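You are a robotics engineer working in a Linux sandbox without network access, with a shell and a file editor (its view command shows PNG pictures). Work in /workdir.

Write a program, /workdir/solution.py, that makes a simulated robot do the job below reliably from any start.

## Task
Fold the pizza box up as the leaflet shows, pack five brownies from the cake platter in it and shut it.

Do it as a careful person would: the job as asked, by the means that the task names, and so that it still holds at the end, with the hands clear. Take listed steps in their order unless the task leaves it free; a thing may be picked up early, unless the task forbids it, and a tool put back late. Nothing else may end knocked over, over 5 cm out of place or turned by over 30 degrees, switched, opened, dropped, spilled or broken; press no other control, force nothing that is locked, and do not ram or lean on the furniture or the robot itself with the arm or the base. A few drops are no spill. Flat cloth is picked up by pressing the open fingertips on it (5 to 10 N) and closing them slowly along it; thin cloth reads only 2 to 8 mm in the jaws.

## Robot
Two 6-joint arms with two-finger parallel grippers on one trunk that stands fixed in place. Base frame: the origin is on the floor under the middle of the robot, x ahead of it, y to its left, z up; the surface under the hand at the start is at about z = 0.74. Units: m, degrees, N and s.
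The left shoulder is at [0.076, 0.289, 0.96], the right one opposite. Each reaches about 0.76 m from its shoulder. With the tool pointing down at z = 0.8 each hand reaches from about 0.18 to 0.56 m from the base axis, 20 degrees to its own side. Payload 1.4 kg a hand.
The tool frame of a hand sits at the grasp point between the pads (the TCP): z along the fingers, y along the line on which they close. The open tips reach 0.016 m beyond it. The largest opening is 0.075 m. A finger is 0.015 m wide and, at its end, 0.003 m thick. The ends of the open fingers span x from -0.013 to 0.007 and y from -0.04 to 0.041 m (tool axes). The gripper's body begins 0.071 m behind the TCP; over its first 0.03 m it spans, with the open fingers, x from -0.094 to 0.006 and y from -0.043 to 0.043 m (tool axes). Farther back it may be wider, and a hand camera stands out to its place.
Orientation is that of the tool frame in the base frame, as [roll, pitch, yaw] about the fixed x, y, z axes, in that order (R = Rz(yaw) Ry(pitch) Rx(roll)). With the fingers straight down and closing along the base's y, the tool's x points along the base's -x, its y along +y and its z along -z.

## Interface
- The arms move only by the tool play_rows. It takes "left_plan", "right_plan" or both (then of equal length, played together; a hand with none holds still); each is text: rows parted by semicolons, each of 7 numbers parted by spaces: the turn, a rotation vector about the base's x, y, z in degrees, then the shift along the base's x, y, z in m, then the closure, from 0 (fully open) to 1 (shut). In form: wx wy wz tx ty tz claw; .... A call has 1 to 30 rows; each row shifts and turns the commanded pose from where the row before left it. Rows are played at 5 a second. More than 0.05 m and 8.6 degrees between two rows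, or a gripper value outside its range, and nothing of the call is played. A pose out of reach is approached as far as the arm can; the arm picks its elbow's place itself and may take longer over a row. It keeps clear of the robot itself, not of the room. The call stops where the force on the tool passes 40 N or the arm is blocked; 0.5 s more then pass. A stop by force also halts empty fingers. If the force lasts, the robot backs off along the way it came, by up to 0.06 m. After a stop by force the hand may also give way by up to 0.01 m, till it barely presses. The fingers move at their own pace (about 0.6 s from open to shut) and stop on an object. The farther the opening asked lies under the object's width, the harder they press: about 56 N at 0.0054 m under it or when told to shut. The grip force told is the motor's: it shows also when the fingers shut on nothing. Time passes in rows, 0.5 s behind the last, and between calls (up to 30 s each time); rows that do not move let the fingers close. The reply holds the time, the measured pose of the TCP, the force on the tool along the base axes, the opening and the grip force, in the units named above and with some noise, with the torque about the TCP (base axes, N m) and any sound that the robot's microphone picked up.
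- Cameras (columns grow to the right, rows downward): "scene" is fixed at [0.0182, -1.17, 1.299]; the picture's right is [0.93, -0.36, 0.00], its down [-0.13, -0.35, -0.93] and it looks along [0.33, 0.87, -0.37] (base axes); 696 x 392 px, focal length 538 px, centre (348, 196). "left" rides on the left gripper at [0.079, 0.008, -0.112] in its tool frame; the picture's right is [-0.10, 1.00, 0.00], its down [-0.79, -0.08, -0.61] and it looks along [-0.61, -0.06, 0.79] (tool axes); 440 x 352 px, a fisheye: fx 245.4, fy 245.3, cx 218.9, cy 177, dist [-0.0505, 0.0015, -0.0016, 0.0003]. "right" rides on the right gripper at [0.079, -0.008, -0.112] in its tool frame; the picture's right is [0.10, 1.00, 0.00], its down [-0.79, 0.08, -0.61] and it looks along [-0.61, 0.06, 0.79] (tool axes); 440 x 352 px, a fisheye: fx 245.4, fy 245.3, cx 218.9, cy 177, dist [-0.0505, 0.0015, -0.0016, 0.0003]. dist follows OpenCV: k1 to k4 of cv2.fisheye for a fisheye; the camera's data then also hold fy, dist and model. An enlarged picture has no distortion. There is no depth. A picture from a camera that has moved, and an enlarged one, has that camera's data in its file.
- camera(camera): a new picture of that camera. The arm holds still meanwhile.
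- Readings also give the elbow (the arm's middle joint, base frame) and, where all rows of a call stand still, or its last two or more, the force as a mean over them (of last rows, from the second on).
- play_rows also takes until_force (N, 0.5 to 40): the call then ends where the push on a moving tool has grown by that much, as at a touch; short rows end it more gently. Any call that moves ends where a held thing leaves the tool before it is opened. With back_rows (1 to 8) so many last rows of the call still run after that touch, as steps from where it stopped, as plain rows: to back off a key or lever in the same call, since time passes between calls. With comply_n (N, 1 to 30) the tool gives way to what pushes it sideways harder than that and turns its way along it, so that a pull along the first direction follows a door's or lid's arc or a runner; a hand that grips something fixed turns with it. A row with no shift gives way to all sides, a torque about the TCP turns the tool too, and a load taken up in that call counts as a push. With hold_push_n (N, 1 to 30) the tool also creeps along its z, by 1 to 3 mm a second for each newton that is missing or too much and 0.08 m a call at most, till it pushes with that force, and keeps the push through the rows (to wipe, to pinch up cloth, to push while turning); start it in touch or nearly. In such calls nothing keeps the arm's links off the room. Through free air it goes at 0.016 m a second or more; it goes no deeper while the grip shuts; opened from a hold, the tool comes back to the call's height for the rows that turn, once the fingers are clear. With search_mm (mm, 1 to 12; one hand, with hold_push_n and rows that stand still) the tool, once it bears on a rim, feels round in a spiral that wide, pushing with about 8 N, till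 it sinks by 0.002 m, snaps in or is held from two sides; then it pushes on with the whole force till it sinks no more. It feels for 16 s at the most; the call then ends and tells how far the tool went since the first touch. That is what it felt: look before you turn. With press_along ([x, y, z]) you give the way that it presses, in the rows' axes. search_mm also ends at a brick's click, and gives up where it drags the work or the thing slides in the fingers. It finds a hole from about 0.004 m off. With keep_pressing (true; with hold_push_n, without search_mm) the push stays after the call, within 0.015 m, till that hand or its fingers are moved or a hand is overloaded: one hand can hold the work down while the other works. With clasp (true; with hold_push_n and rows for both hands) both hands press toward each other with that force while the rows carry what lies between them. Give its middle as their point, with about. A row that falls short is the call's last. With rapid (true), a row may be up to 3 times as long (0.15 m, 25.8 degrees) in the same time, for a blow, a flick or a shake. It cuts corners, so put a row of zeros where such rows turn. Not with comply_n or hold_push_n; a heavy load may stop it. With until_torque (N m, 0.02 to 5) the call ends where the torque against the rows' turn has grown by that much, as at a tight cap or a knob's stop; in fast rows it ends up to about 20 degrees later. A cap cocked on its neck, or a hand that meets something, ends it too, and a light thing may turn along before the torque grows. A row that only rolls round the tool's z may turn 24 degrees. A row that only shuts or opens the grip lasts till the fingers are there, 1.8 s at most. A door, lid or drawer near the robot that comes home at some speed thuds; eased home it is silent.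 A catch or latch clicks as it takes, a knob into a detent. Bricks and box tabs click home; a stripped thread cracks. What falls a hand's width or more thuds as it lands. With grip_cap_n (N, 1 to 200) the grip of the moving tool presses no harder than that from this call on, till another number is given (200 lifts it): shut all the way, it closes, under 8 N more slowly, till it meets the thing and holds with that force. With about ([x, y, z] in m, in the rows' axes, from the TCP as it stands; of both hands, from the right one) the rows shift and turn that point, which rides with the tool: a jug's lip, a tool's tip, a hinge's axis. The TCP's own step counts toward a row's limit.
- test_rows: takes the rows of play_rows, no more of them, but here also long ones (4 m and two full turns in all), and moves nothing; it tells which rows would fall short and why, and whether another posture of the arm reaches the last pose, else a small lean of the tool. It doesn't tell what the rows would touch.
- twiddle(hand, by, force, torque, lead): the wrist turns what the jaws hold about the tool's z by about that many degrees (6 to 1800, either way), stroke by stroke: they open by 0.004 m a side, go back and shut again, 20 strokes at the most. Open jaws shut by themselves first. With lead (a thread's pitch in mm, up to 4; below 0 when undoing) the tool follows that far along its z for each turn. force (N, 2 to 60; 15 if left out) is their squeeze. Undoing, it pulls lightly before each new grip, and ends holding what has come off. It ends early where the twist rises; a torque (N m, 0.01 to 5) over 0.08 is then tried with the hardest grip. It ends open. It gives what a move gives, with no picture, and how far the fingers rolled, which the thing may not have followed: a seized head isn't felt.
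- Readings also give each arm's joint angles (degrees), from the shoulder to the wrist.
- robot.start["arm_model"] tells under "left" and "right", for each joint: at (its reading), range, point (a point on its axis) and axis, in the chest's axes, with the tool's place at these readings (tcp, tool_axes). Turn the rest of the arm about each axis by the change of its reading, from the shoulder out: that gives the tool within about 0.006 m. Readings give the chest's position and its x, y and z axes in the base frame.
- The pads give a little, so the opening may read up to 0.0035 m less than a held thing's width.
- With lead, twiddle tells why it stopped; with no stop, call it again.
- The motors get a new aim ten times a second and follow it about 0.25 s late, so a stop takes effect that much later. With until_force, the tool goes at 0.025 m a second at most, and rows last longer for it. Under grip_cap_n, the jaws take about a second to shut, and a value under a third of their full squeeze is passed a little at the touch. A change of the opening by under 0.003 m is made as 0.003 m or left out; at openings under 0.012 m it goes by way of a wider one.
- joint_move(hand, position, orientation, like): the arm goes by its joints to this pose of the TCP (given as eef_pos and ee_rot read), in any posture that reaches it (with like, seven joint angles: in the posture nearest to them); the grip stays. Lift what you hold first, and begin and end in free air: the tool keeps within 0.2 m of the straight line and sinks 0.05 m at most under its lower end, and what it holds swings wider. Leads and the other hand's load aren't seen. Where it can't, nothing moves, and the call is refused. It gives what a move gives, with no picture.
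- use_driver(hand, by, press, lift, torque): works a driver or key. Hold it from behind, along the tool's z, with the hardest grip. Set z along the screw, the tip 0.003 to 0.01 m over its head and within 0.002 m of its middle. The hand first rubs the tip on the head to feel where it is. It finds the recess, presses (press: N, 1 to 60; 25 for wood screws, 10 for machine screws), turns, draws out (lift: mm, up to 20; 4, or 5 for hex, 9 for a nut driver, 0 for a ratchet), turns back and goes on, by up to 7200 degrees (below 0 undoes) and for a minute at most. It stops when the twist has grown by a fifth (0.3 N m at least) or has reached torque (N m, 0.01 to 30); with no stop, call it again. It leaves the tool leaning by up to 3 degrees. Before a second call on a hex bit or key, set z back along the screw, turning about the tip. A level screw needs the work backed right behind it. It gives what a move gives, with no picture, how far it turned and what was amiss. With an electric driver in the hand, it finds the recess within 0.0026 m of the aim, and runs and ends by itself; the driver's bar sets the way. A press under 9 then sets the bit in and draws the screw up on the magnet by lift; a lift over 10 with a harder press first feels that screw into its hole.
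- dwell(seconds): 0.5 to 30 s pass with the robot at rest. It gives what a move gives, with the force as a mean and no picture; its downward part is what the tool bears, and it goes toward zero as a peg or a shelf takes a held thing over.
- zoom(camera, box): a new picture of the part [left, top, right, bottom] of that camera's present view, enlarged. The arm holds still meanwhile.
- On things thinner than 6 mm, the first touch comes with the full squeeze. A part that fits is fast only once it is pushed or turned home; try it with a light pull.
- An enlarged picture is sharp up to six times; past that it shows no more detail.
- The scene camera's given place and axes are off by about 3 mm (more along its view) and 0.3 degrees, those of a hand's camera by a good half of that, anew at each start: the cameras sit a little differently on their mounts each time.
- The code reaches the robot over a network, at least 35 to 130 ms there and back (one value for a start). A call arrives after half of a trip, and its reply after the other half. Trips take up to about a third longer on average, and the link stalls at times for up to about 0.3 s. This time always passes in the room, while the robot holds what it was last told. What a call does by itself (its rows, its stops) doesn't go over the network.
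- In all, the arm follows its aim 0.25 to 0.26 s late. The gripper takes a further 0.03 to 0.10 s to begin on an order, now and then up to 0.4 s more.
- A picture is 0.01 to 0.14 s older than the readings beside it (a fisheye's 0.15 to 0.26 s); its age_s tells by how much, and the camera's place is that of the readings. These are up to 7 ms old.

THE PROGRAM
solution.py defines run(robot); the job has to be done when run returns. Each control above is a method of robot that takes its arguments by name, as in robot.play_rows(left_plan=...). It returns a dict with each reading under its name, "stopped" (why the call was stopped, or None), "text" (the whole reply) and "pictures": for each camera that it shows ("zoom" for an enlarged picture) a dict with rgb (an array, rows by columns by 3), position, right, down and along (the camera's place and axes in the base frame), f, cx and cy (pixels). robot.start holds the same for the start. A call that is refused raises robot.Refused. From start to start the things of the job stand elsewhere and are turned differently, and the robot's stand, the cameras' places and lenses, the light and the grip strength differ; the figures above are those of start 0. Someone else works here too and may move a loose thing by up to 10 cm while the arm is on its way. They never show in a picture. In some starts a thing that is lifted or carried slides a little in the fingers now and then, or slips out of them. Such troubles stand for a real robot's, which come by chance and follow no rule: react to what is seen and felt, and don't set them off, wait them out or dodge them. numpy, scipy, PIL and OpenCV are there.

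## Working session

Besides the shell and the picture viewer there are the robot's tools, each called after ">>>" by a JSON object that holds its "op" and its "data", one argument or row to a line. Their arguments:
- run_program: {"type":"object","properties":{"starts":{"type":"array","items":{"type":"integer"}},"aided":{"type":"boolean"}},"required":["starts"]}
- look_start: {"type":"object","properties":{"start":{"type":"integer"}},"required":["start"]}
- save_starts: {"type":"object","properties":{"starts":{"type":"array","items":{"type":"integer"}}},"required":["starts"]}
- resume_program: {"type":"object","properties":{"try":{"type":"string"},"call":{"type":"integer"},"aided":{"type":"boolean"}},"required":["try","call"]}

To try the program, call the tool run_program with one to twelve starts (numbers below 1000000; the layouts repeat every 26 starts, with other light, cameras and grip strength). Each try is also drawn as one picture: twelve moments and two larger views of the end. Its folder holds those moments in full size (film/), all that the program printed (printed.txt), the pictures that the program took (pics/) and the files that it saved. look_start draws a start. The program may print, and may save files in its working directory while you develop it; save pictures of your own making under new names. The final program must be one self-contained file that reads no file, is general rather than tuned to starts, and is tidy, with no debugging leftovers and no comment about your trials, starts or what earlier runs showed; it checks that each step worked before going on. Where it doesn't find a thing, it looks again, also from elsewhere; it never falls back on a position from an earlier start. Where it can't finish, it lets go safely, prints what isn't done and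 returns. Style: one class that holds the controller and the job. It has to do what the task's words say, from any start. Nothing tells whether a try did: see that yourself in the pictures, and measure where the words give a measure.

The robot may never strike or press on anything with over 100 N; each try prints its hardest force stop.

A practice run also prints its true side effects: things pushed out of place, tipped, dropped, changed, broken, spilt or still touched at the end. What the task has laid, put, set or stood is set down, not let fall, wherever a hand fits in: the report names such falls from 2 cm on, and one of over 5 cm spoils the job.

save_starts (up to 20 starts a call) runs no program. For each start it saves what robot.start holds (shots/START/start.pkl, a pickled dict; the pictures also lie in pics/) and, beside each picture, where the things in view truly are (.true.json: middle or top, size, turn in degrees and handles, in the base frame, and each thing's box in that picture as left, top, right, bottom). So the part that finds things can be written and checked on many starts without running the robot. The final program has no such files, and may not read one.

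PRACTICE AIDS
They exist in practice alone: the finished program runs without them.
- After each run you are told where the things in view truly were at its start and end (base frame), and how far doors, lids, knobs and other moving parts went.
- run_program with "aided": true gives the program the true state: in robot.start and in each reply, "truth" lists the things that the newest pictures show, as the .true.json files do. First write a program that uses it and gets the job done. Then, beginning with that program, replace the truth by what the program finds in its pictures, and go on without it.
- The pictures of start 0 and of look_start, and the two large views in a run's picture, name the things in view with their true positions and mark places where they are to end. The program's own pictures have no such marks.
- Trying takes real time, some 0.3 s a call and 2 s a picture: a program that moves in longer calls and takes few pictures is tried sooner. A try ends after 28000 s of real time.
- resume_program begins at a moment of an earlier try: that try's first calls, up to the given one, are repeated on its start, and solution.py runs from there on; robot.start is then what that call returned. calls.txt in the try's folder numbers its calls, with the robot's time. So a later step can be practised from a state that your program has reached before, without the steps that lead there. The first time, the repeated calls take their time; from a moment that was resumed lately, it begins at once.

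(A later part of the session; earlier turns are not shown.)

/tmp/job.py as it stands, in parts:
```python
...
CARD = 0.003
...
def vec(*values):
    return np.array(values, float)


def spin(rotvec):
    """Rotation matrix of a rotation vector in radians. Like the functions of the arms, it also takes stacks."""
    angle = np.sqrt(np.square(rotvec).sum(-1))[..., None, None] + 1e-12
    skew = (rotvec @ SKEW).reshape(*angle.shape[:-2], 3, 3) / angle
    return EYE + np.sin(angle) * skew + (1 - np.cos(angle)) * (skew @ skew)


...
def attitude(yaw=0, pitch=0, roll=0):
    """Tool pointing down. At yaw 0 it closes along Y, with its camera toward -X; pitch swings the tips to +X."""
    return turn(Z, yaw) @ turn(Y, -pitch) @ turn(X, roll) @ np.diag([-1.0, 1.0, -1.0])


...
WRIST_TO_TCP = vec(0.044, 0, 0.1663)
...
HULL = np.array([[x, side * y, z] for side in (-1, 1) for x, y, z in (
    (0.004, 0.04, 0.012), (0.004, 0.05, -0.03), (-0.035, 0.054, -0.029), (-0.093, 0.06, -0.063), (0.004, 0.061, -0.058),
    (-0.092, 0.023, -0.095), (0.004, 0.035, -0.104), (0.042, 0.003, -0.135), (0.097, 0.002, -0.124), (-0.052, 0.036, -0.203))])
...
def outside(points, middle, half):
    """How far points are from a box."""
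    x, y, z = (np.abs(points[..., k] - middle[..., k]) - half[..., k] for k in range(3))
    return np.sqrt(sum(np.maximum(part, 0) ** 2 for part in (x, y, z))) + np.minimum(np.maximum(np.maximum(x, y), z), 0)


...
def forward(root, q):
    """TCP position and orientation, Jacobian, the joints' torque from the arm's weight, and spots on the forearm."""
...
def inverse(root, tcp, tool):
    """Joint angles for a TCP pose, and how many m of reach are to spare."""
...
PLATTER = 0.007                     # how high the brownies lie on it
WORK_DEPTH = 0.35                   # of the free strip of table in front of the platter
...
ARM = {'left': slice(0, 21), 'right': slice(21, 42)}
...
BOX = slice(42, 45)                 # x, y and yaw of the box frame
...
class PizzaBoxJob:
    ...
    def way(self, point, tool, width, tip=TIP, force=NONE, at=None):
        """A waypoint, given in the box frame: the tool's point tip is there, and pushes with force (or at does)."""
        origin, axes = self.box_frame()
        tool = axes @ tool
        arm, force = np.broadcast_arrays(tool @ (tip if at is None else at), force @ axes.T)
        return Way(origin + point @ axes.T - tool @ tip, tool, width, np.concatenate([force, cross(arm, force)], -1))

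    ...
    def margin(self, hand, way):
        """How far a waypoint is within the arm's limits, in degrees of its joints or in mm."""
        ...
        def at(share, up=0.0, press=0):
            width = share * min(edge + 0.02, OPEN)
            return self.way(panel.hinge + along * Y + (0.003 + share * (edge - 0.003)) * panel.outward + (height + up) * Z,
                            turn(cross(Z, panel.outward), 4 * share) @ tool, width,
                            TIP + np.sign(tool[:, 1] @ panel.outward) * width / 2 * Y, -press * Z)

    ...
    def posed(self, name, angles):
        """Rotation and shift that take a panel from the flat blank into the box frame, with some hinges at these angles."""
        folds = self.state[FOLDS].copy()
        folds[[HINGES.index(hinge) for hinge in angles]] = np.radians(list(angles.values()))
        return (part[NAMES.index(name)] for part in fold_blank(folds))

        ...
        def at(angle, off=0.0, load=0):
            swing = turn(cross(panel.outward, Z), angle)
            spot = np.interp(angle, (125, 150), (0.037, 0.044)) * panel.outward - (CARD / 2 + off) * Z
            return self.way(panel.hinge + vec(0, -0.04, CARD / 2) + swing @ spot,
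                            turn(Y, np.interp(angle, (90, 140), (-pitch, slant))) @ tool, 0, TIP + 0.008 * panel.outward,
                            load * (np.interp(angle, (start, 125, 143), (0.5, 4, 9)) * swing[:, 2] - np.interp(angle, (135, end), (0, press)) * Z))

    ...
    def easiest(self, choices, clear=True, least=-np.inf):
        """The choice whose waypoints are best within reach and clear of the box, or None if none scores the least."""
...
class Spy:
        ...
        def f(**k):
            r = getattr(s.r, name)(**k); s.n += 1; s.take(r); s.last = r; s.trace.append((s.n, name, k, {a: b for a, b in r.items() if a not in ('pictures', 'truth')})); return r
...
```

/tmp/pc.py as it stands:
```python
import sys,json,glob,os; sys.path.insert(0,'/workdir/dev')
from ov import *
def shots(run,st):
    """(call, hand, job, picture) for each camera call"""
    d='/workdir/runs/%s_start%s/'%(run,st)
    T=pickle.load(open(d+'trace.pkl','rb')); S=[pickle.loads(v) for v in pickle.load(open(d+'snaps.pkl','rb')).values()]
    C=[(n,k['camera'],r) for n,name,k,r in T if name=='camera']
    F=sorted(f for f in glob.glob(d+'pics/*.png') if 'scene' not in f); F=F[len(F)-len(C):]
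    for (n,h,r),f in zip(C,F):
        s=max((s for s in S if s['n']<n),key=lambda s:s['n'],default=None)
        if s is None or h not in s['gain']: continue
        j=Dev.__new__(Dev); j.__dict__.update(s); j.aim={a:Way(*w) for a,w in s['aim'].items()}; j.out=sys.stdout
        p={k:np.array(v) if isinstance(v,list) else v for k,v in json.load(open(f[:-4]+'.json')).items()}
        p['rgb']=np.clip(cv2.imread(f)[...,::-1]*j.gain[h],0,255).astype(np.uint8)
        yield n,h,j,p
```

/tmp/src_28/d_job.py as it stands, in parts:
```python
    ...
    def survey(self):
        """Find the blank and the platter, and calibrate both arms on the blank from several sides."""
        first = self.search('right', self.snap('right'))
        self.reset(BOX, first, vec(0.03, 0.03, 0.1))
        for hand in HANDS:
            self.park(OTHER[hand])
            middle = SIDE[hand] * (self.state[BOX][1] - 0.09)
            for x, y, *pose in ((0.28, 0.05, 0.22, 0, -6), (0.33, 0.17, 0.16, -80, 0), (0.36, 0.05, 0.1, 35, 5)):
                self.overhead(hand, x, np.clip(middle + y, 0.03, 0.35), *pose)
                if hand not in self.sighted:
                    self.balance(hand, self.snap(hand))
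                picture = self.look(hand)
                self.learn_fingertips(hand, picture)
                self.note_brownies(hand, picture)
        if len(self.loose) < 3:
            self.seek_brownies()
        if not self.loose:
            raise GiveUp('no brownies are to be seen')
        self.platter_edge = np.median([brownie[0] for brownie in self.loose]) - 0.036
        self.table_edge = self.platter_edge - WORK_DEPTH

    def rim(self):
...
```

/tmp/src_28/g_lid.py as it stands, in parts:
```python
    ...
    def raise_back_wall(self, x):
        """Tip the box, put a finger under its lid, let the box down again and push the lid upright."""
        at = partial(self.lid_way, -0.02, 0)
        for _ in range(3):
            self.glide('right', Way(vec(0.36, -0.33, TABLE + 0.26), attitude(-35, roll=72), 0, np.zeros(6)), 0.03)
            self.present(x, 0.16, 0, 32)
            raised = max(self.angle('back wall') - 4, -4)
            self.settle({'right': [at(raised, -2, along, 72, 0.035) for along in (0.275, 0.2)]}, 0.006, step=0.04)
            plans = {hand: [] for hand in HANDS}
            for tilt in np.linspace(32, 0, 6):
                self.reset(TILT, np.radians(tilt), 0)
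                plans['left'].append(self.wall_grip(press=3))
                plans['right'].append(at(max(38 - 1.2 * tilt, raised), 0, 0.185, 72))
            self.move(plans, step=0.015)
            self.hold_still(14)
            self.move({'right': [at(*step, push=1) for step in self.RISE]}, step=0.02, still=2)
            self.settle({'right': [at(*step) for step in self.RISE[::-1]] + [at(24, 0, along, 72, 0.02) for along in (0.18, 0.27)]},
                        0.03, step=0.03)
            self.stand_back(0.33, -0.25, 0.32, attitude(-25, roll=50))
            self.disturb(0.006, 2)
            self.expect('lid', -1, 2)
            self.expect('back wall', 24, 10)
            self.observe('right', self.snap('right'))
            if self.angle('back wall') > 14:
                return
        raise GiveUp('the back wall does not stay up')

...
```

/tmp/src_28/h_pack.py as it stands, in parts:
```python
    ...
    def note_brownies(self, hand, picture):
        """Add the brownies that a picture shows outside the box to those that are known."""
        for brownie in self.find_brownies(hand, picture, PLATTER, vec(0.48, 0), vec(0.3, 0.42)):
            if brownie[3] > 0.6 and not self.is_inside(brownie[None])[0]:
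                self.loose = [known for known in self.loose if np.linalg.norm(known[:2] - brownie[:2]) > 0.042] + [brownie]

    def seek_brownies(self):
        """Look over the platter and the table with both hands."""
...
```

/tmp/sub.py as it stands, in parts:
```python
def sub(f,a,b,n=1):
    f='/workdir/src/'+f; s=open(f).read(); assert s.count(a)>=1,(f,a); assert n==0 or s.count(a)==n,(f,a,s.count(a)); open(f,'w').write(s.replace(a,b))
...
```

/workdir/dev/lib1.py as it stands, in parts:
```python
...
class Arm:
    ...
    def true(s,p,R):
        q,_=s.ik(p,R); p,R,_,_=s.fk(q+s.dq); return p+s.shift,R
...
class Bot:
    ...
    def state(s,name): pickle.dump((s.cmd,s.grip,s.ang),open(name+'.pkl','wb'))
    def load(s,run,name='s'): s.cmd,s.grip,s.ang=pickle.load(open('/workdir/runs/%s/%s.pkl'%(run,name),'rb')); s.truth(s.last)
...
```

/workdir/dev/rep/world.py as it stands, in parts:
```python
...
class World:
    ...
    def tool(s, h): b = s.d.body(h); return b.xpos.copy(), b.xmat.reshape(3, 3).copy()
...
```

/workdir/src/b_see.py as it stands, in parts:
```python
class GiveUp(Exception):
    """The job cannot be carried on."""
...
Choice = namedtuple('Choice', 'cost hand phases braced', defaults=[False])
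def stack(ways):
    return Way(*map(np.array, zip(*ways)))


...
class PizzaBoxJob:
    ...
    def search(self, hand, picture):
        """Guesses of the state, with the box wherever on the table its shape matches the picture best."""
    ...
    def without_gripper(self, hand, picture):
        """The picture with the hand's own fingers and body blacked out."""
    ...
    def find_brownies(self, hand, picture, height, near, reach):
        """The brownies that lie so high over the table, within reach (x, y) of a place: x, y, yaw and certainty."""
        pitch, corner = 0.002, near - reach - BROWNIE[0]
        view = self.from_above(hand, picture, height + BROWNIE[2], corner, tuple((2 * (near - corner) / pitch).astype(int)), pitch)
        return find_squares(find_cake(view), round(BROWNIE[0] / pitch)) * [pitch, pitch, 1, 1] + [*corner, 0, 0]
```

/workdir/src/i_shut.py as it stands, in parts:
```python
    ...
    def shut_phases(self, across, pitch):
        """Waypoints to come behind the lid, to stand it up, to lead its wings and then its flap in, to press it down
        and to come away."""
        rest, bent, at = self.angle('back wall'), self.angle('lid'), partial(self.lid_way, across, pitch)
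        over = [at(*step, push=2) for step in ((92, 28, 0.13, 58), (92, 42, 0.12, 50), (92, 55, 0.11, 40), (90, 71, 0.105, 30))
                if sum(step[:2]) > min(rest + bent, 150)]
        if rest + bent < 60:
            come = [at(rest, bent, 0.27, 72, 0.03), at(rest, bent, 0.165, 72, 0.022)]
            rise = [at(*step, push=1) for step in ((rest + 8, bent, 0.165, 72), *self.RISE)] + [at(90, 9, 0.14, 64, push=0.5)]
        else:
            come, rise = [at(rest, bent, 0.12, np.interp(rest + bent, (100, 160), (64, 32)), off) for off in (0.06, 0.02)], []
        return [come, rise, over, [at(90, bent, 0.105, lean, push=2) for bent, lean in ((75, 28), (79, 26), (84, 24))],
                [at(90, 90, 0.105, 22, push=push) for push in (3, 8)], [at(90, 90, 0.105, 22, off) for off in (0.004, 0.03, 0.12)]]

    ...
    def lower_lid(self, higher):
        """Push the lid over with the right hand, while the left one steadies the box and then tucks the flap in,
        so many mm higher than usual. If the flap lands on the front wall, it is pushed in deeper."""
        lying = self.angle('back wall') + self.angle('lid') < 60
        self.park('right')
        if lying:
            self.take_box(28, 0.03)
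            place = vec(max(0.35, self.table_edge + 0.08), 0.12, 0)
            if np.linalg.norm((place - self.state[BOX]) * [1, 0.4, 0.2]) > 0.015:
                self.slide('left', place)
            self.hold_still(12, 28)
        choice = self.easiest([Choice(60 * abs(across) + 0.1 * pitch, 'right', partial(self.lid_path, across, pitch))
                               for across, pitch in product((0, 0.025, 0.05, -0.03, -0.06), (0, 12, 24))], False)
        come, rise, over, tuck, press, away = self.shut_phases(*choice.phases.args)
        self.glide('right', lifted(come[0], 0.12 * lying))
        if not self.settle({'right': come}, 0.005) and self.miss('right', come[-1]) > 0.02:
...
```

View /tmp/a.png

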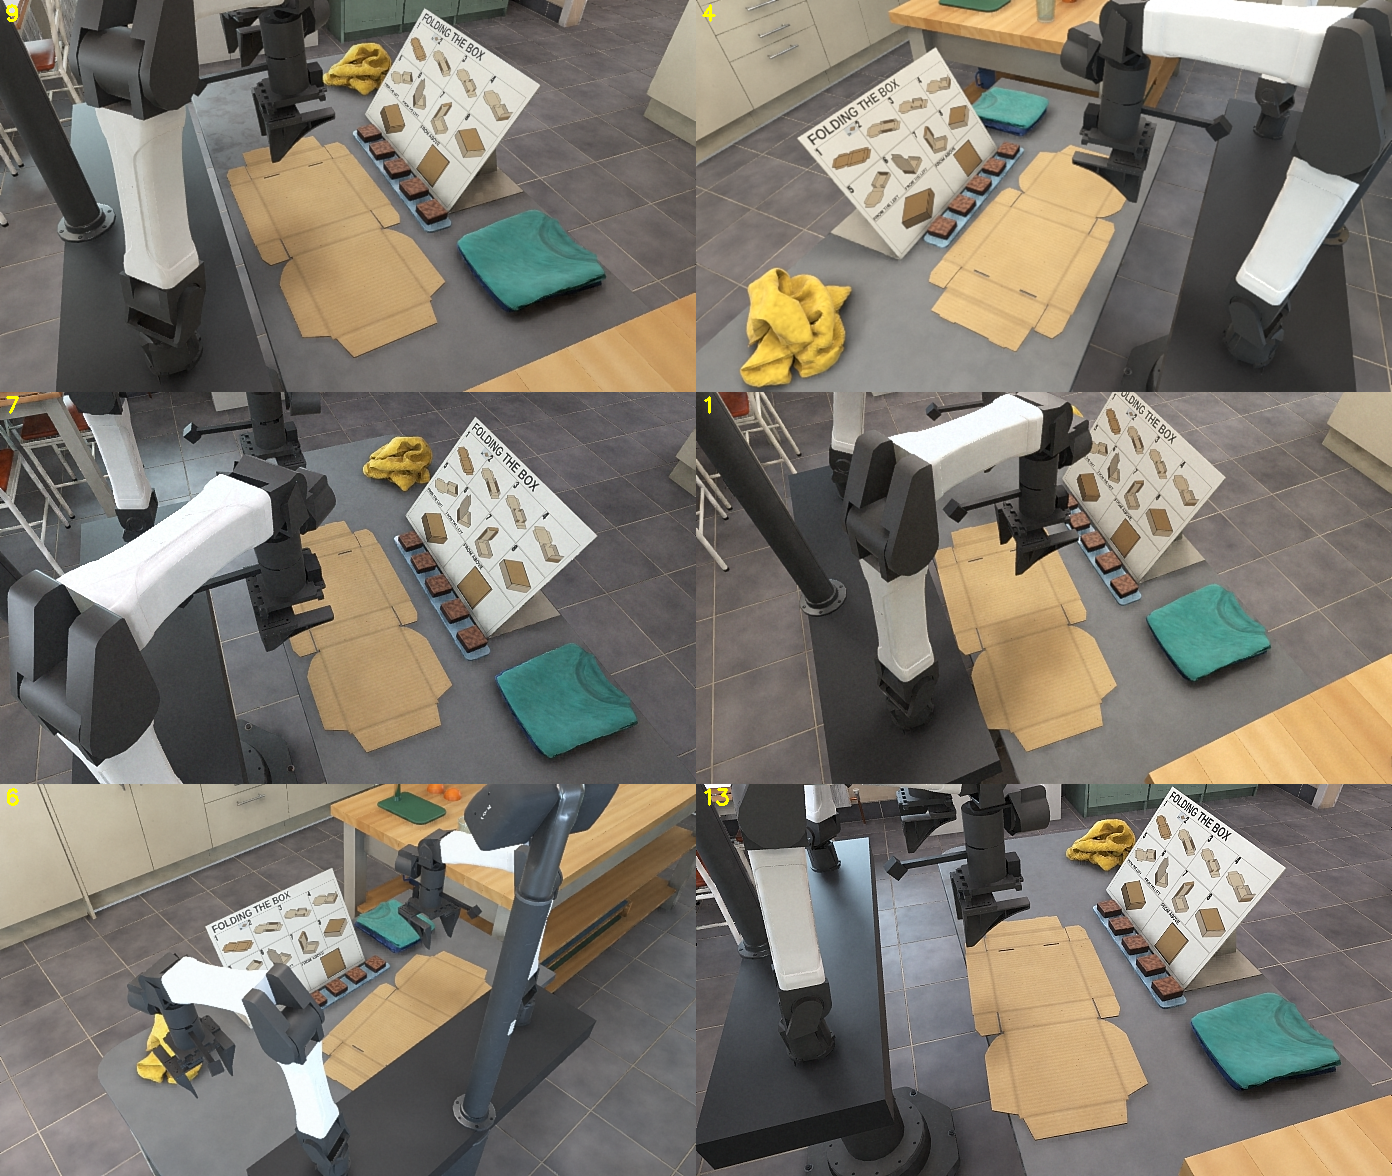

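```bash
cd /workdir; python3 - <<'EOF'
import cv2,glob,numpy as np,pickle,json
from scipy.optimize import least_squares
pts={9:[(470,391),(695,294)],1:[(452,383),(695,258)],13:[(556,391),(695,316)],4:[(192,9),(370,52)],6:[(333,16),(420,66)]}
R=[];Ym={}
for s in range(26):
    T=[t for f in glob.glob('shots/%d/pics/*.true.json'%s) for t in (lambda d:d if isinstance(d,list) else d.get('things',d.get('truth')))(json.load(open(f))) if t['name']=='brownie']
    ys=sorted({round(t['centre'][1],2) for t in T}); Ym[s]=(round(np.mean([t['centre'][0] for t in T]),3),ys[0],ys[-1])
print(Ym)
for s,P in pts.items():
    p=pickle.load(open('shots/%d/start.pkl'%s,'rb'))['pictures']['scene']
    for u,v in P:
        d=np.array(p['along'])+(u-p['cx'])/p['f']*np.array(p['right'])+(v-p['cy'])/p['f']*np.array(p['down']); R.append((s,np.array(p['position']),d))
def res(x): return [ (o+d*(x[1]-o[2])/d[2])[1]-(Ym[s][1]+x[0]) for s,o,d in R]
r=least_squares(res,[-.5,.9]); print(r.x,np.round(r.fun,3))
for s,o,d in R: print(s,np.round(o+d*(r.x[1]-o[2])/d[2]-[Ym[s][0],0,0],3))
EOF
```

```text
{0: (np.float64(0.615), -0.2, 0.11), 1: (np.float64(0.565), -0.15, 0.16), 2: (np.float64(0.562), -0.24, 0.07), 3: (np.float64(0.615), -0.2, 0.11), 4: (np.float64(0.665), -0.1, 0.21), 5: (np.float64(0.615), -0.2, 0.11), 6: (np.float64(0.515), -0.25, 0.06), 7: (np.float64(0.665), -0.1, 0.21), 8: (np.float64(0.515), -0.25, 0.06), 9: (np.float64(0.565), -0.1, 0.21), 10: (np.float64(0.665), -0.15, 0.16), 11: (np.float64(0.615), -0.25, 0.06), 12: (np.float64(0.565), -0.1, 0.21), 13: (np.float64(0.715), -0.25, 0.06), 14: (np.float64(0.562), -0.24, 0.07), 15: (np.float64(0.615), -0.15, 0.16), 16: (np.float64(0.615), -0.15, 0.16), 17: (np.float64(0.615), -0.2, 0.11), 18: (np.float64(0.61), -0.14, 0.17), 19: (np.float64(0.565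), -0.2, 0.11), 20: (np.float64(0.615), -0.15, 0.16), 21: (np.float64(0.665), -0.25, 0.06), 22: (np.float64(0.515), -0.2, 0.11), 23: (np.float64(0.665), -0.1, 0.21), 24: (np.float64(0.665), -0.25, 0.06), 25: (np.float64(0.665), -0.3, 0.01)}
[-0.40897392  0.89541648] [ 0.015  0.016  0.002  0.008 -0.03   0.004 -0.02   0.058 -0.04  -0.013]
9 [-0.2   -0.494  0.895]
9 [ 0.156 -0.493  0.895]
1 [-0.216 -0.557  0.895]
1 [ 0.277 -0.551  0.895]
13 [-0.144 -0.689  0.895]
13 [ 0.091 -0.655  0.895]
4 [ 0.729 -0.529  0.895]
4 [-0.011 -0.451  0.895]
6 [ 0.73  -0.699  0.895]
6 [ 0.227 -0.671  0.895]
```

```bash
cd /workdir; cat > /tmp/q.py <<'EOF'
from pc import *
np.set_printoptions(precision=3)
def poses(run,st,hand='right'):
    T=pickle.load(open('/workdir/runs/%s_start%s/trace.pkl'%(run,st),'rb')); root=vec(.06,-.3 if hand=='right' else .3,0)+T[0][3]['chest position']; prev=None
    for n,name,k,r in T:
        if hand+'_eef_pos' not in r: continue
        p=np.array(r[hand+'_eef_pos']); R=Rotation.from_euler('xyz',r[hand+'_ee_rot'],degrees=True).as_matrix(); P=[(p,R)]
        if hand+'_plan' in k and not r['stopped']:
            for row in k[hand+'_plan'].split(';')[::-1]:
                v=np.array(row.split(),float); P.append((P[-1][0]-v[3:6],spin(-np.radians(v[:3]))@P[-1][1]))
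        for p,R in P:
            q=inverse(root,p,R)[0]; f=forward(root,q); yield n,p,R,f[4],p-R@WRIST_TO_TCP
if __name__=='__main__':
  for n,p,R,fa,c in poses('095',61):
    if n in (384,386,388): print(n,p,'wrist',fa[0],'centre',c,'fore',fa[2])
  for st in range(52,64):
    L=open('/workdir/runs/095_start%d/log.txt'%st).read(); W=dict(re.findall(r'#(\d+) t\d+ (\w+)',L)); G={}
    for n,p,R,fa,c in poses('095',st):
        box=vec(.85,-1,.45),vec(.5,.505,.45)
        g=min(outside(np.array([*fa,c]),*box).min()-.04,outside(p+HULL@R.T,*box).min())
        w=W.get(str(n),'?'); G[w]=min(G.get(w,(9,)),(round(g*1e3),n))
    print(st,{k:v for k,v in G.items() if v[0]<35})
EOF
cd /tmp; cp q.py ctr.py; python3 q.py
```

```text
384 [ 0.347 -0.31   0.926] wrist [ 0.363 -0.495  1.037] centre [ 0.329 -0.474  0.975] fore [ 0.288 -0.447  1.102]
386 [ 0.35  -0.305  0.912] wrist [ 0.351 -0.483  1.033] centre [ 0.326 -0.467  0.965] fore [ 0.278 -0.437  1.102]
388 [ 0.352 -0.302  0.904] wrist [ 0.346 -0.476  1.028] centre [ 0.325 -0.463  0.959] fore [ 0.274 -0.432  1.101]
52 {'?': (9,), 'park': (9,), 'overhead': (9,), 'arrange': (9,), 'pinch': (9,), 'grip_side': (9,), 'slide': (9,), 'twist_sid': (9,), 'release': (9,), 'brace': (9,), 'flatten_s': (9,), 'fold_ear': (9,), 'let_go': (9,), 'stand_fro': (9,), 'inspect': (9,), 'roll': (9,), 'stroke': (9,), 'recover': (9,), 'nFE': (9,), 'lock': (9,), 'thrust': (9,), 'seat_wall': (9,), 'take_box': (9,), 'raise_bac': (9,), 'present': (9,), 'hold_stil': (9,), 'stand_bac': (9,), 'peer': (9,), 'twist': (9,), 'leave_box': (9,), 'press_wal': (9,), 'pick': (9,), 'set_jaws': (9,), 'carry': (9,), 'place': (9,), 'look_in': (9,), 'lower_lid': (-7, 406), 'retire': (9,)}
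53 {'?': (9,), 'park': (9,), 'overhead': (9,), 'arrange': (9,), 'pinch': (9,), 'grip_side': (9,), 'slide': (9,), 'twist_sid': (9,), 'release': (9,), 'brace': (9,), 'flatten_s': (9,), 'fold_ear': (9,), 'let_go': (9,), 'stand_fro': (9,), 'inspect': (9,), 'roll': (9,), 'stroke': (9,), 'recover': (9,), 'nBE': (9,), 'lock': (9,), 'thrust': (9,), 'seat_wall': (9,), 'take_box': (9,), 'raise_bac': (9,), 'present': (9,), 'hold_stil': (9,), 'stand_bac': (9,), 'peer': (9,), 'twist': (9,), 'leave_box': (9,), 'press_wal': (9,), 'BW': (9,), 'pick': (9,), 'set_jaws': (9,), 'carry': (9,), 'place': (9,), 'look_in': (9,), 'lower_lid': (-9, 393), 'retire': (9,)}
54 {'?': (9,), 'park': (9,), 'overhead': (9,), 'arrange': (9,), 'pinch': (9,), 'grip_side': (9,), 'slide': (9,), 'twist_sid': (9,), 'release': (9,), 'brace': (9,), 'flatten_s': (9,), 'fold_ear': (9,), 'let_go': (9,), 'stand_fro': (9,), 'roll': (9,), 'stroke': (9,), 'recover': (9,), 'nFE': (9,), 'lock': (9,), 'thrust': (9,), 'seat_wall': (9,), 'take_box': (9,), 'raise_bac': (9,), 'present': (9,), 'hold_stil': (9,), 'stand_bac': (9,), 'peer': (9,), 'twist': (9,), 'leave_box': (9,), 'press_wal': (9,), 'pick': (9,), 'set_jaws': (9,), 'carry': (9,), 'place': (9,), 'look_in': (9,), 'lower_lid': (-2, 371), 'inspect': (9,), 'retire': (9,)}
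55 {'?': (9,), 'park': (9,), 'overhead': (9,), 'arrange': (9,), 'pinch': (9,), 'grip_side': (9,), 'slide': (9,), 'twist_sid': (9,), 'release': (9,), 'brace': (9,), 'flatten_s': (9,), 'fold_ear': (9,), 'let_go': (9,), 'stand_fro': (9,), 'roll': (9,), 'stroke': (9,), 'nFE': (9,), 'lock': (9,), 'thrust': (9,), 'seat_wall': (9,), 'take_box': (9,), 'raise_bac': (9,), 'present': (9,), 'hold_stil': (9,), 'stand_bac': (9,), 'peer': (9,), 'twist': (9,), 'leave_box': (9,), 'press_wal': (9,), 'pick': (9,), 'set_jaws': (9,), 'carry': (9,), 'place': (9,), 'look_in': (9,), 'lower_lid': (2, 362), 'inspect': (9,), 'retire': (9,)}
56 {'?': (9,), 'park': (9,), 'overhead': (9,), 'arrange': (9,), 'pinch': (9,), 'grip_side': (9,), 'slide': (9,), 'twist_sid': (9,), 'release': (9,), 'make_way': (9,), 'brace': (9,), 'flatten_s': (9,), 'fold_ear': (9,), 'let_go': (9,), 'stand_fro': (9,), 'roll': (9,), 'stroke': (9,), 'recover': (9,), 'nS': (9,), 'lock': (9,), 'thrust': (9,), 'seat_wall': (9,), 'take_box': (9,), 'raise_bac': (9,), 'present': (9,), 'hold_stil': (9,), 'stand_bac': (9,), 'peer': (9,), 'twist': (9,), 'leave_box': (9,), 'press_wal': (9,), 'pick': (9,), 'set_jaws': (9,), 'carry': (9,), 'place': (9,), 'look_in': (9,), 'lower_lid': (-6, 414), 'inspect': (9,), 'retire': (9,)}
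57 {'?': (9,), 'park': (9,), 'overhead': (9,), 'arrange': (9,), 'pinch': (9,), 'grip_side': (9,), 'slide': (9,), 'twist_sid': (9,), 'release': (9,), 'brace': (9,), 'flatten_s': (9,), 'fold_ear': (9,), 'let_go': (9,), 'stand_fro': (9,), 'roll': (9,), 'stroke': (9,), 'nFE': (9,), 'lock': (9,), 'thrust': (9,), 'seat_wall': (9,), 'take_box': (9,), 'raise_bac': (9,), 'present': (9,), 'hold_stil': (9,), 'stand_bac': (9,), 'peer': (9,), 'twist': (9,), 'leave_box': (9,), 'press_wal': (9,), 'pick': (9,), 'set_jaws': (9,), 'carry': (9,), 'place': (9,), 'look_in': (9,), 'lower_lid': (-12, 364), 'inspect': (9,), 'retire': (9,)}
58 {'?': (9,), 'park': (9,), 'overhead': (9,), 'arrange': (9,), 'pinch': (9,), 'grip_side': (9,), 'slide': (9,), 'twist_sid': (9,), 'release': (9,), 'make_way': (9,), 'brace': (9,), 'flatten_s': (9,), 'fold_ear': (9,), 'let_go': (9,), 'stand_fro': (9,), 'roll': (9,), 'stroke': (9,), 'nBE': (9,), 'lock': (9,), 'thrust': (9,), 'seat_wall': (9,), 'take_box': (9,), 'raise_bac': (9,), 'present': (9,), 'hold_stil': (9,), 'stand_bac': (9,), 'peer': (9,), 'twist': (9,), 'leave_box': (9,), 'press_wal': (9,), 'BW': (9,), 'pick': (9,), 'set_jaws': (9,), 'carry': (9,), 'place': (9,), 'look_in': (9,), 'lower_lid': (-13, 411), 'inspect': (9,), 'retire': (9,)}
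59 {'?': (9,), 'park': (9,), 'overhead': (9,), 'make_way': (9,), 'drag': (9,), 'arrange': (9,), 'pinch': (9,), 'grip_side': (9,), 'slide': (9,), 'twist_sid': (9,), 'release': (9,), 'brace': (9,), 'flatten_s': (9,), 'fold_ear': (9,), 'let_go': (9,), 'stand_fro': (9,), 'roll': (9,), 'stroke': (9,), 'recover': (9,), 'nS': (9,), 'lock': (9,), 'thrust': (9,), 'seat_wall': (9,), 'take_box': (9,), 'raise_bac': (9,), 'present': (9,), 'hold_stil': (9,), 'stand_bac': (9,), 'peer': (9,), 'twist': (9,), 'leave_box': (9,), 'press_wal': (9,), 'pick': (9,), 'set_jaws': (9,), 'carry': (9,), 'place': (9,), 'look_in': (9,), 'lower_lid': (-10, 383), 'inspect': (9,), 'retire': (9,)}
60 {'?': (9,), 'park': (9,), 'overhead': (9,), 'arrange': (9,), 'pinch': (9,), 'grip_side': (9,), 'slide': (9,), 'twist_sid': (9,), 'release': (9,), 'make_way': (9,), 'brace': (9,), 'flatten_s': (9,), 'fold_ear': (9,), 'let_go': (9,), 'stand_fro': (9,), 'roll': (9,), 'stroke': (9,), 'IW': (9,), 'lock': (9,), 'thrust': (9,), 'seat_wall': (9,), 'take_box': (9,), 'raise_bac': (9,), 'present': (9,), 'hold_stil': (9,), 'stand_bac': (9,), 'peer': (9,), 'twist': (9,), 'leave_box': (9,), 'press_wal': (9,), 'pick': (9,), 'set_jaws': (9,), 'carry': (9,), 'place': (9,), 'look_in': (9,), 'lower_lid': (-9, 415), 'inspect': (9,), 'retire': (9,)}
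61 {'?': (9,), 'park': (9,), 'overhead': (9,), 'arrange': (9,), 'pinch': (9,), 'grip_side': (9,), 'release': (9,), 'slide': (9,), 'twist_sid': (9,), 'brace': (9,), 'flatten_s': (9,), 'fold_ear': (9,), 'let_go': (9,), 'stand_fro': (9,), 'roll': (9,), 'stroke': (9,), 'nBE': (9,), 'lock': (9,), 'thrust': (9,), 'seat_wall': (9,), 'take_box': (9,), 'raise_bac': (9,), 'present': (9,), 'hold_stil': (9,), 'stand_bac': (9,), 'peer': (9,), 'twist': (9,), 'recover': (9,), 'leave_box': (9,), 'press_wal': (9,), 'pick': (9,), 'set_jaws': (9,), 'carry': (9,), 'place': (9,), 'look_in': (9,), 'lower_lid': (9,), 'retire': (9,)}
62 {'?': (9,), 'park': (9,), 'overhead': (9,), 'make_way': (9,), 'drag': (9,), 'arrange': (9,), 'pinch': (9,), 'grip_side': (9,), 'slide': (9,), 'twist_sid': (9,), 'release': (9,), 'brace': (9,), 'flatten_s': (9,), 'fold_ear': (9,), 'let_go': (9,), 'stand_fro': (9,), 'roll': (9,), 'stroke': (9,), 'recover': (9,), 'nFE': (9,), 'lock': (9,), 'thrust': (9,), 'seat_wall': (9,), 'take_box': (9,), 'raise_bac': (9,), 'present': (9,), 'hold_stil': (9,), 'stand_bac': (9,), 'peer': (9,), 'twist': (9,), 'leave_box': (9,), 'press_wal': (9,), 'pick': (9,), 'set_jaws': (9,), 'carry': (9,), 'place': (9,), 'look_in': (9,), 'lower_lid': (-10, 367), 'inspect': (9,), 'retire': (9,)}
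63 {'?': (9,), 'park': (9,), 'overhead': (9,), 'make_way': (9,), 'drag': (9,), 'arrange': (9,), 'pinch': (9,), 'retire': (9,), 'fS': (9,)}
```

```bash
cd /tmp; cat > ctr.py <<'EOF'
from pc import *
np.set_printoptions(precision=3)
root0=vec(.06,-.3,.96)
def gap(p,R,root=root0):
    q=inverse(root,p,R)[0]; f=forward(root,q); c=p-R@WRIST_TO_TCP; lx=f[2][3:,4]
    box=vec(.84,-1,.45),vec(.5,.51,.45); m=c-.075*lx
    return min(outside(np.array([*f[4],c,m]),*box).min()-.037,outside(p+HULL@R.T,*box).min()),m
def poses(run,st,hand='right'):
    T=pickle.load(open('/workdir/runs/%s_start%s/trace.pkl'%(run,st),'rb'))
    for n,name,k,r in T:
        if hand+'_eef_pos' not in r: continue
        p=np.array(r[hand+'_eef_pos']); R=Rotation.from_euler('xyz',r[hand+'_ee_rot'],degrees=True).as_matrix(); P=[(p,R)]
        if hand+'_plan' in k and not r['stopped']:
            for row in k[hand+'_plan'].split(';')[::-1]:
                v=np.array(row.split(),float); P.append((P[-1][0]-v[3:6],spin(-np.radians(v[:3]))@P[-1][1]))
        for p,R in P: yield n,p,R
if __name__=='__main__':
  run=sys.argv[1]
  for d in sorted(glob.glob('/workdir/runs/%s_*'%run)):
    st=int(d.split('start')[1]); L=open(d+'/log.txt').read(); W=dict(re.findall(r'#(\d+) t\d+ (\w+):',L)); G={}
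    for n,p,R in poses(run,st):
        g,m=gap(p,R); w=W.get(str(n),'?'); G[w]=min(G.get(w,(999,)),(round(g*1e3),n))
    print(st,' '.join('%s:%d@%d'%(k,*v) for k,v in G.items() if v[0]<40))
EOF
python3 ctr.py 095
```

```text
52 raise_bac:-9@241 stand_bac:-12@242 lower_lid:-51@406
53 raise_bac:0@225 stand_bac:-4@226 lower_lid:-49@393
54 raise_bac:-3@212 stand_bac:-6@213 lower_lid:-47@371
55 raise_bac:2@198 stand_bac:-2@199 lower_lid:-38@362
56 raise_bac:1@235 stand_bac:-1@236 lower_lid:-41@414
57 raise_bac:-4@197 stand_bac:-7@198 lower_lid:-51@364
58 raise_bac:-10@238 stand_bac:-13@239 lower_lid:-57@411
59 raise_bac:-2@219 stand_bac:-5@220 lower_lid:-50@383
60 raise_bac:-7@243 stand_bac:-10@244 lower_lid:-51@415
61 ?:-3@384 park:37@392 raise_bac:-7@213 stand_bac:-8@214 lower_lid:-3@387 retire:-10@391
62 raise_bac:-7@211 stand_bac:-7@212 lower_lid:-50@367
63 
```

```bash
cd /tmp; cat > q.py <<'EOF'
from ctr import *
for n,h,j,p in shots('095',61):
    if n==376: J=j
J.state[ARM['right']]=0; J.state[ARM['left']]=0
def lw(s,across,raised,along,lean,off,yaw):
    rotation, shift = s.posed('lid', {'back wall': raised, 'lid': 0})
    return s.way(rotation @ vec(across, -0.1525 - along, -CARD / 2 - 0.002 - off) + shift, attitude(yaw, roll=lean), 0)
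for bx,by in ((.35,.12),(.35,.15),(.35,.17),(.37,.15)):
  J.state[BOX]=bx,by,0
  for yaw in (-20,-30,-38):
    o=''
    for across in (0,-.02):
      for raised in (15,25):
        W=[lw(J,across,raised,a,72,off,yaw) for a,off in ((.225,.03),(.165,.022))]
        o+=' | g%3.0f %3.0f m%3.0f %3.0f'%(*[1e3*gap(w.tcp,w.tool)[0] for w in W],*J.margin('right',stack(W)))
    print(bx,by,yaw,o)
EOF
python3 q.py
```

```text
0.35 0.12 -20  | g-13  59 m 17  17 | g -1  71 m 17  17 | g-14  58 m  9   9 | g -2  69 m 11   9
0.35 0.12 -30  | g-11  68 m 15  15 | g  3  80 m 16  15 | g-13  66 m -5  -5 | g  0  79 m -2  -5
0.35 0.12 -38  | g  1  81 m  7   7 | g 20  95 m 10   7 | g  3  84 m-13 -13 | g 20  97 m -9 -13
0.35 0.15 -20  | g 22  98 m 16  19 | g 35 109 m 16  20 | g 20  97 m  9   9 | g 33 109 m 11   9
0.35 0.15 -30  | g 28 107 m 15  15 | g 45 119 m 17  15 | g 25 106 m -5  -5 | g 42 119 m -2  -5
0.35 0.15 -38  | g 42 119 m  7  -2 | g 63 133 m 10   5 | g 43 123 m-13  -7 | g 63 136 m -9  -1
0.35 0.17 -20  | g 47 121 m 16  21 | g 61 129 m 17  22 | g 45 123 m  9   9 | g 59 134 m 11   9
0.35 0.17 -30  | g 55 131 m 15  10 | g 73 144 m 17  16 | g 53 131 m -5   5 | g 71 144 m -2   7
0.35 0.17 -38  | g 68 143 m  7  -8 | g 90 156 m 10  -0 | g 70 147 m-13 -14 | g 91 160 m -9  -7
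0.37 0.15 -20  | g 23  99 m 16  19 | g 37 108 m 16  20 | g 22  98 m 16  19 | g 35 109 m 16  20
0.37 0.15 -30  | g 31 107 m 18  22 | g 48 120 m 19  25 | g 28 107 m 15  15 | g 45 119 m 17  15
0.37 0.15 -38  | g 44 118 m 23   3 | g 65 131 m 22  10 | g 42 119 m  7  -2 | g 63 133 m 10   5
```

```bash
cd /workdir; python3 - <<'EOF'
exec(open('/tmp/sub.py').read())
sub('i_shut.py','at(rest, bent, 0.27, 72, 0.03)','at(rest, bent, 0.225, 72, 0.03)')
sub('i_shut.py','self.table_edge + 0.08), 0.12, 0)','self.table_edge + 0.08), 0.15, 0)')
sub('g_lid.py','for along in (0.18, 0.27)]','for along in (0.18, 0.235)]')
EOF
dev/mk.sh /tmp/e.py; cd /tmp; cat > q.py <<'EOF'
from ctr import *
for n,h,j,p in shots('095',61):
    if n==376: J=j
for bx,by in ((.35,.12),(.35,.15),(.35,.165),(.41,.12),(.41,.15),(.41,.165)):
    J.state[BOX]=bx,by,0
    choice = J.easiest([Choice(60 * abs(across) + 0.1 * pitch, 'right', partial(J.lid_path, across, pitch)) for across, pitch in product((0, 0.025, 0.05, -0.03, -0.06), (0, 12, 24))], False)
    W=choice.phases(); print(bx,by,choice.phases.args,J.margin('right',stack(W)).round(),[round(1e3*gap(w.tcp,w.tool)[0]) for w in W[:2]])
EOF
python3 q.py; grep -h "lower_lid" /workdir/runs/095_start5[2-6]/log.txt | grep -c . ; W=150 /workdir/dev/lg.sh 095 52 404 423
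```

```text
0.35 0.12 (0, 0) [15. 15. 15. 45. 46. 47. 47. 46. 43. 32. 45. 22.] [-7, 65]
0.35 0.15 (0, 12) [10. 16. 18. 44. 45. 46. 46. 45. 42. 29. 50. 33.] [28, 105]
0.35 0.165 (0, 12) [11. 18. 21. 46. 45. 46. 46. 45. 42. 28. 46. 22.] [48, 121]
0.41 0.12 (-0.06, 0) [15. 15. 15. 45. 46. 47. 47. 46. 43. 32. 45. 22.] [-7, 65]
0.41 0.15 (-0.03, 12) [10. 16. 19. 49. 45. 46. 46. 45. 42. 28. 43. 16.] [31, 104]
0.41 0.165 (0, 24) [ 9. 12. 16. 49. 44. 45. 45. 44. 40. 24. 44. 19.] [57, 119]
71
#404 hold_stil |l -16,97,27 w8.7 F2,-2,14 
#405 lower_lid |r 0,-402,236 F0,-1,1 
#406 lower_lid |r 1,-304,80 F1,-0,2 
#407 lower_lid |r -4,-304,75 F-0,0,-0 
#408 lower_lid L=12 |r -1,-81,191 F2,0,-0 
#409 leave_box WT=87 |l -18,96,72 w30.0 F0,0,-1 
#410 lower_lid |l -1,110,26 F0,0,1 
#411 lower_lid |l 0,105,24 F-1,-0,0 
#412 lower_lid L=70 |r -2,1,92 F-1,-0,2 
#413 lower_lid |l -0,140,77 F2,-0,-1 
#414 lower_lid |l -2,129,108 F-1,-0,-0 
#415 lower_lid FL=102 L=73 |l -0,81,78 F0,2,0 
#416 lower_lid B351,119,-1.0 L=88 FL=90 |r -3,2,65 F-1,-2,2 |l -1,89,63 F-2,-0,0 
#417 lower_lid |l -1,128,77 F-2,-1,0 
#418 lower_lid L=94 FL=86 |r -3,2,52 F-1,-2,2 
#419 lower_lid |r -2,2,52 F0,-1,8 
#420 lower_lid |r -3,4,168 F-0,-1,-0 |l -1,199,149 F-1,0,-1 
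#421 park |r -50,-568,225 w73.0 F2,-0,0 
#422 inspect |l 0,127,152 F0,1,-1 
#423 inspect SEE l ok 0.94 173 est 350,119,-1.0 FW~90(90)±1 WT~67(87)±5 IW~98(92)±5 BW~88(24)±2 L~88(94)±2 FL~75(86)±3 fS~91(91)±1 fFE~86(90)±3 fBE~10
MARK stage8 #423 nFE=90 nBE=92 BW=24 WT=87 IW=92 FW=90 nS=91 nW=93 L=94 FL=86 fFE=90 fS=91 fW=93 fBE=98
MARK stop #423 nFE=90 nBE=92 BW=24 WT=87 IW=92 FW=90 nS=91 nW=93 L=94 FL=86 fFE=90 fS=91 fW=93 fBE=98
```

```bash
cd /tmp; cat > q.py <<'EOF'
from pc import *
import multiprocessing as mp
def f(a):
    run,st=a; L=open('/workdir/runs/%s_start%d/log.txt'%a).read(); out=[]
    W={int(n):w for n,w in re.findall(r'#(\d+) t\d+ (\w+):',L)}
    m=re.search(r'stage6 #(\d+)',L); n6=int(m.group(1)) if m else 1e9
    for n,h,j,p in shots(run,st):
        if 19<n<n6: continue
        w=W.get(n) or W.get(n-1)
        args=(CARD,j.state[BOX][:2],vec(.11,.11)) if w in('look_in','inspect') else (PLATTER,vec(.48,0),vec(.3,.42)) if w in ('survey','overhead') else (PLATTER,j.aim[h].tcp[:2]+(j.aim[h].tool@vec(0,0,.05))[:2],vec(.06,.06))
        if w=='take_box': continue
        A,B=(j.find_brownies(h,q,*args) for q in (p,j.without_gripper(h,p)))
        out.append((st,n,w,A,B,j.platter_edge))
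    return out
with mp.Pool(2) as P: R=sum(P.map(f,[('095',s) for s in range(52,64)]),[])
pickle.dump(R,open('/tmp/R.pkl','wb'))
bx={52:.615,53:.565,54:.562,55:.615,56:.665,57:.615,58:.515,59:.665,60:.515,61:.565,62:.665,63:.615}
for kind in (('survey','overhead'),('look_in',),('inspect',),('pick',)):
  for k in (3,4):
    D=[(r[0],r[1],b) for r in R if r[2] in kind for b in r[k]]
    if kind[0]=='survey':
        t=np.array([b[3] for s,n,b in D if abs(b[0]-bx[s])<.03]); fl=[(s,n,round(b[3],2)) for s,n,b in D if abs(b[0]-bx[s])>=.03 and b[3]>.55]
        print(kind,k,'true>.6',(t>.6).sum(),'of',len(t),'false',len(fl),fl[:12])
    elif kind[0]=='pick': t=np.array([r[k][:,3].max(initial=0) for r in R if r[2]=='pick']); print(kind,k,len(t),np.sort(t)[:12].round(2).tolist())
    else: t=np.array([b[3] for s,n,b in D]); print(kind,k,len(t),np.sort(t)[:8].round(2).tolist(),np.sort(t)[-3:].round(2).tolist())
EOF
time python3 q.py
```

```text
('survey', 'overhead') 3 true>.6 346 of 381 false 33 [(52, 7, np.float64(0.61)), (52, 7, np.float64(0.58)), (53, 12, np.float64(0.75)), (54, 12, np.float64(0.88)), (54, 13, np.float64(0.88)), (56, 380, np.float64(0.83)), (56, 382, np.float64(0.91)), (56, 382, np.float64(0.91)), (56, 382, np.float64(0.82)), (56, 382, np.float64(0.79)), (56, 382, np.float64(0.78)), (56, 385, np.float64(0.88))]
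('survey', 'overhead') 4 true>.6 288 of 305 false 22 [(54, 12, np.float64(0.88)), (54, 13, np.float64(0.88)), (56, 380, np.float64(0.83)), (56, 382, np.float64(0.91)), (56, 382, np.float64(0.91)), (56, 382, np.float64(0.82)), (56, 382, np.float64(0.79)), (56, 382, np.float64(0.78)), (56, 385, np.float64(0.88)), (56, 385, np.float64(0.81)), (56, 387, np.float64(0.9)), (56, 387, np.float64(0.87))]
('look_in',) 3 165 [0.54, 0.66, 0.69, 0.7, 0.7, 0.7, 0.7, 0.72] [0.92, 0.92, 0.92]
('look_in',) 4 155 [0.46, 0.46, 0.47, 0.48, 0.48, 0.5, 0.5, 0.51] [0.92, 0.92, 0.92]
('inspect',) 3 24 [0.45, 0.45, 0.46, 0.46, 0.46, 0.47, 0.47, 0.47] [0.55, 0.58, 0.58]
('inspect',) 4 24 [0.45, 0.45, 0.46, 0.46, 0.46, 0.47, 0.47, 0.47] [0.55, 0.58, 0.58]
('pick',) 3 112 [0.78, 0.8, 0.82, 0.83, 0.83, 0.85, 0.85, 0.85, 0.85, 0.86, 0.86, 0.86]
('pick',) 4 112 [0.78, 0.8, 0.82, 0.83, 0.83, 0.85, 0.85, 0.85, 0.85, 0.85, 0.86, 0.86]
real	0m49.851s
user	1m34.771s
sys	0m0.522s
```

```bash
cd /workdir; python3 - <<'EOF'
exec(open('/tmp/sub.py').read())
sub('h_pack.py',"self.find_brownies(hand, picture, PLATTER, vec(0.48, 0), vec(0.3, 0.42))","self.find_brownies(hand, self.without_gripper(hand, picture), PLATTER, vec(0.48, 0), vec(0.3, 0.42))")
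sub('d_job.py','''        if len(self.loose) < 3:
            self.seek_brownies()
        if not self.loose:
            raise GiveUp('no brownies are to be seen')
        self.platter_edge = np.median([brownie[0] for brownie in self.loose]) - 0.036
        self.table_edge = self.platter_edge - WORK_DEPTH
''','''        if len(self.row_behind()) < 3:
            self.seek_brownies()
        if not self.row_behind():
            raise GiveUp('no brownies are to be seen')
        self.platter_edge = np.median(self.row_behind()) - 0.036
        self.table_edge = self.platter_edge - WORK_DEPTH

    def row_behind(self):
        """How far off the known brownies are that lie behind the blank."""
        return [x for x, *_ in self.loose if x > self.state[BOX][0] + 0.14]
''')
EOF
cat > dev/stat.py <<'EOF'
import re,glob,sys,itertools
for run in sys.argv[1:]:
  for d in sorted(glob.glob('/workdir/runs/%s_*'%run),key=lambda d:int(d.split('start')[1])):
    L=open(d+'/log.txt').read(); W=[w for w in re.findall(r'\n#\d+ t\d+ (\w+):',L)]
    keep={'pinch':'P','grip_side':'G','twist_sid':'T','drag':'D','flatten_s':'F','fold_ear':'E','stand_fro':'S','roll':'R','lock':'L','thrust':'t','seat_wall':'s','raise_bac':'B','twist':'W','press_wal':'w','pick':'p','place':'q','lower_lid':'H','inspect':'i','overhead':'o','look_in':'.','take_box':'k','arrange':'','peer':'','present':''}
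    s=''.join(keep[k] for k,_ in itertools.groupby(w for w in W if w in keep))
    print(d.split('start')[1],s,'FAIL%d MISS%d anew%d slip%d'%(L.count('FAIL'),L.count('MISS'),L.count('anew')-2,L.count('held thing')),*re.findall('GIVEUP.*',L))
EOF
python3 dev/stat.py 095; sed -n '/def flatten_phases/,$p' src/e_two.py | sed '/def inspect/,$d'
```

```text
52 oPoPGTPPPGTFFEEEEPSiPSRLtskBBWWWwopq.pq.pq.pq.pq.kHi FAIL0 MISS1 anew0 slip0
53 oPPGTPoPGTFFEEEEPSiPSRLtskBBWWWwopq.pq.pq.pq.pq.kHi FAIL0 MISS3 anew0 slip0
54 oPPGTPoPGTFFEEEEPSRLtLtskBBWWWwopq.pq.pq.pq.pq.kHi FAIL0 MISS1 anew0 slip0
55 oPoPGTPPGTGTFFEEEEPSRLtskBBWWWwopq.pq.pq.pq.pq.kHi FAIL0 MISS0 anew1 slip0
56 oPoPGTPPGTGTGGTFFEEEEPSRLtskBBWWWwopq.pq.pq.pq.pq.opq.kHi FAIL0 MISS1 anew0 slip0
57 oPoPGTPPGTFFEEEEPSRLtskBBWWWwopq.pq.pq.pq.pq.kHi FAIL0 MISS1 anew0 slip0
58 oPPPGTPoPPGGTFFEEGEEPSRLtskBBWWWwopq.pq.pq.pq.pq.kHi FAIL0 MISS4 anew0 slip0
59 oDPoPGTPPGTFFEEEEPSRLtskBBWWWwopq.pq.pq.pq.pq.kHi FAIL0 MISS2 anew0 slip0
60 oPPGTPoPGGTFFEEGEEPGSRLtLtskBBWWWWwopq.pq.pq.pq.pq.kHi FAIL1 MISS4 anew1 slip0
61 oPPGTGTPoPGTFFEEEEPSRLtskBBWWWWwopq.pq.pq.pq.pq.kH FAIL0 MISS2 anew0 slip0 GIVEUP the lid is out of reach
62 oDPoPGTPPGTFFEEEEPSRLtskBBWWWwopq.pq.pq.pq.pq.kHi FAIL0 MISS1 anew0 slip0
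63 oDPPPoPoPoPoP FAIL5 MISS0 anew6 slip0 GIVEUP the box is not to be seen
    def flatten_phases(self, side, pitch, yaw):
        """Waypoints to come down behind a standing side, to push it nearly flat onto the floor, and to let it rise."""
        start, (end, press), panel = self.angle(side), SIDE_PUSH, PANELS[side]
        tool, slant = turn(X, 10) @ attitude(yaw), 8 * (side == 'far side')

        def at(angle, off=0.0, load=0):
            swing = turn(cross(panel.outward, Z), angle)
            spot = np.interp(angle, (125, 150), (0.037, 0.044)) * panel.outward - (CARD / 2 + off) * Z
            return self.way(panel.hinge + vec(0, -0.04, CARD / 2) + swing @ spot,
                            turn(Y, np.interp(angle, (90, 140), (-pitch, slant))) @ tool, 0, TIP + 0.008 * panel.outward,
                            load * (np.interp(angle, (start, 125, 143), (0.5, 4, 9)) * swing[:, 2] - np.interp(angle, (135, end), (0, press)) * Z))

        down = self.behind(side, start - 5, turn(Y, -pitch) @ tool, 0.046, 0.007, 0, -0.04)
        return [[lifted(down, 0.06), lifted(down, 0.03), down], [at(angle, load=1) for angle in np.linspace(start, end, 9)],
                [at(135, 0.002), at(110, 0.01), at(90, 0.018)]]

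    def flatten_side(self, side):
        """A side that was turned over in the jaws still leans outward: push it farther, so that it rests upright."""
        choices = [Choice(0.15 * pitch + 0.03 * abs(yaw), 'right', partial(self.flatten_phases, side, pitch, yaw), True)
                   for pitch, yaw in product((0, 12, 24), (0, -25, 25))]
        above, over, back = self.arrange(choices).phases()
        self.settle({'right': above[1:2]}, 0.004)
        self.move({'right': above[2:] + over}, step=0.02, still=SET)
        self.settle({'right': back + [lifted(back[-1], 0.05)]}, 0.03)
        self.disturb(0.003, 1)
        self.expect(side, 92, 4)
        for ear in EARS:
            if PANELS[ear].parent == side:
                self.expect(ear, -32, 12)
        self.look('right')

    def flatten_sides(self):
        for side in SIDES:
            self.flatten_side(side)

    def ear_phases(self, ear, pitch):
        """Waypoints to come down behind an ear, to push it right over, and to let it spring back."""
        start, sense, end = self.angle(ear), np.sign(PANELS[ear].hinge[:2]).prod(), EAR_PUSH[ear.split()[1]]

        def at(angle, off=0.0, push=0.0):
            yaw = np.interp(angle, (-25, 5, 30, 150), (0, -25, -25, 5) if 'near' in ear else (0, 0, 0, 25))
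            lever = min(np.interp(angle, (70, 130), (0.054, 0.049)), np.interp(angle - start, (-4, 0, 25), (0.026, 0.042, 0.054)))
            return self.behind(ear, angle, turn(Y, -pitch) @ attitude(sense * yaw), lever, off, push)

        down = at(start - np.clip(2 * self.doubt(ear), 4, 20), 0.009)
        return [[lifted(down, 0.08), lifted(down, 0.04), down],
                [at(angle, push=np.interp(angle - start, (0, 30, 190), (0.3, 0.9, 1.9))) for angle in np.linspace(start, end, end // 12)],
                [at(0.85 * end, 0.003), at(0.7 * end, 0.006), at(0.58 * end, 0.009), lifted(at(0.58 * end, 0.009), 0.08)]]

    def fold_ear(self, ear):
        """Push an ear in with one hand, while the other holds the box down."""
        hand = 'left' if 'front' in ear else 'right'
        if hand in self.bracing:
            self.let_go()
        choices = [Choice(0.15 * pitch, hand, partial(self.ear_phases, ear, pitch), True) for pitch in (0, 12, 24)]
        above, over, back = self.arrange(choices).phases()
        self.settle({hand: above[1:2]}, 0.004)
        self.move({hand: above[2:] + over}, step=0.025, still=SET)
        self.settle({hand: back}, 0.03)
        self.disturb(0.003, 1)
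        self.expect(PANELS[ear].parent, self.angle(PANELS[ear].parent) + 2, 4.5)
        self.expect(ear, EAR_PUSH[ear.split()[1]] / 2, 22)
        self.look(hand)

    def fold_ears(self):
        for ear in EARS * 3:
            if self.angle(ear) < 0.4 * EAR_PUSH[ear.split()[1]]:
                self.fold_ear(ear)
        if min(map(self.angle, EARS)) < 45:
            raise GiveUp('an ear does not stay folded in')
```

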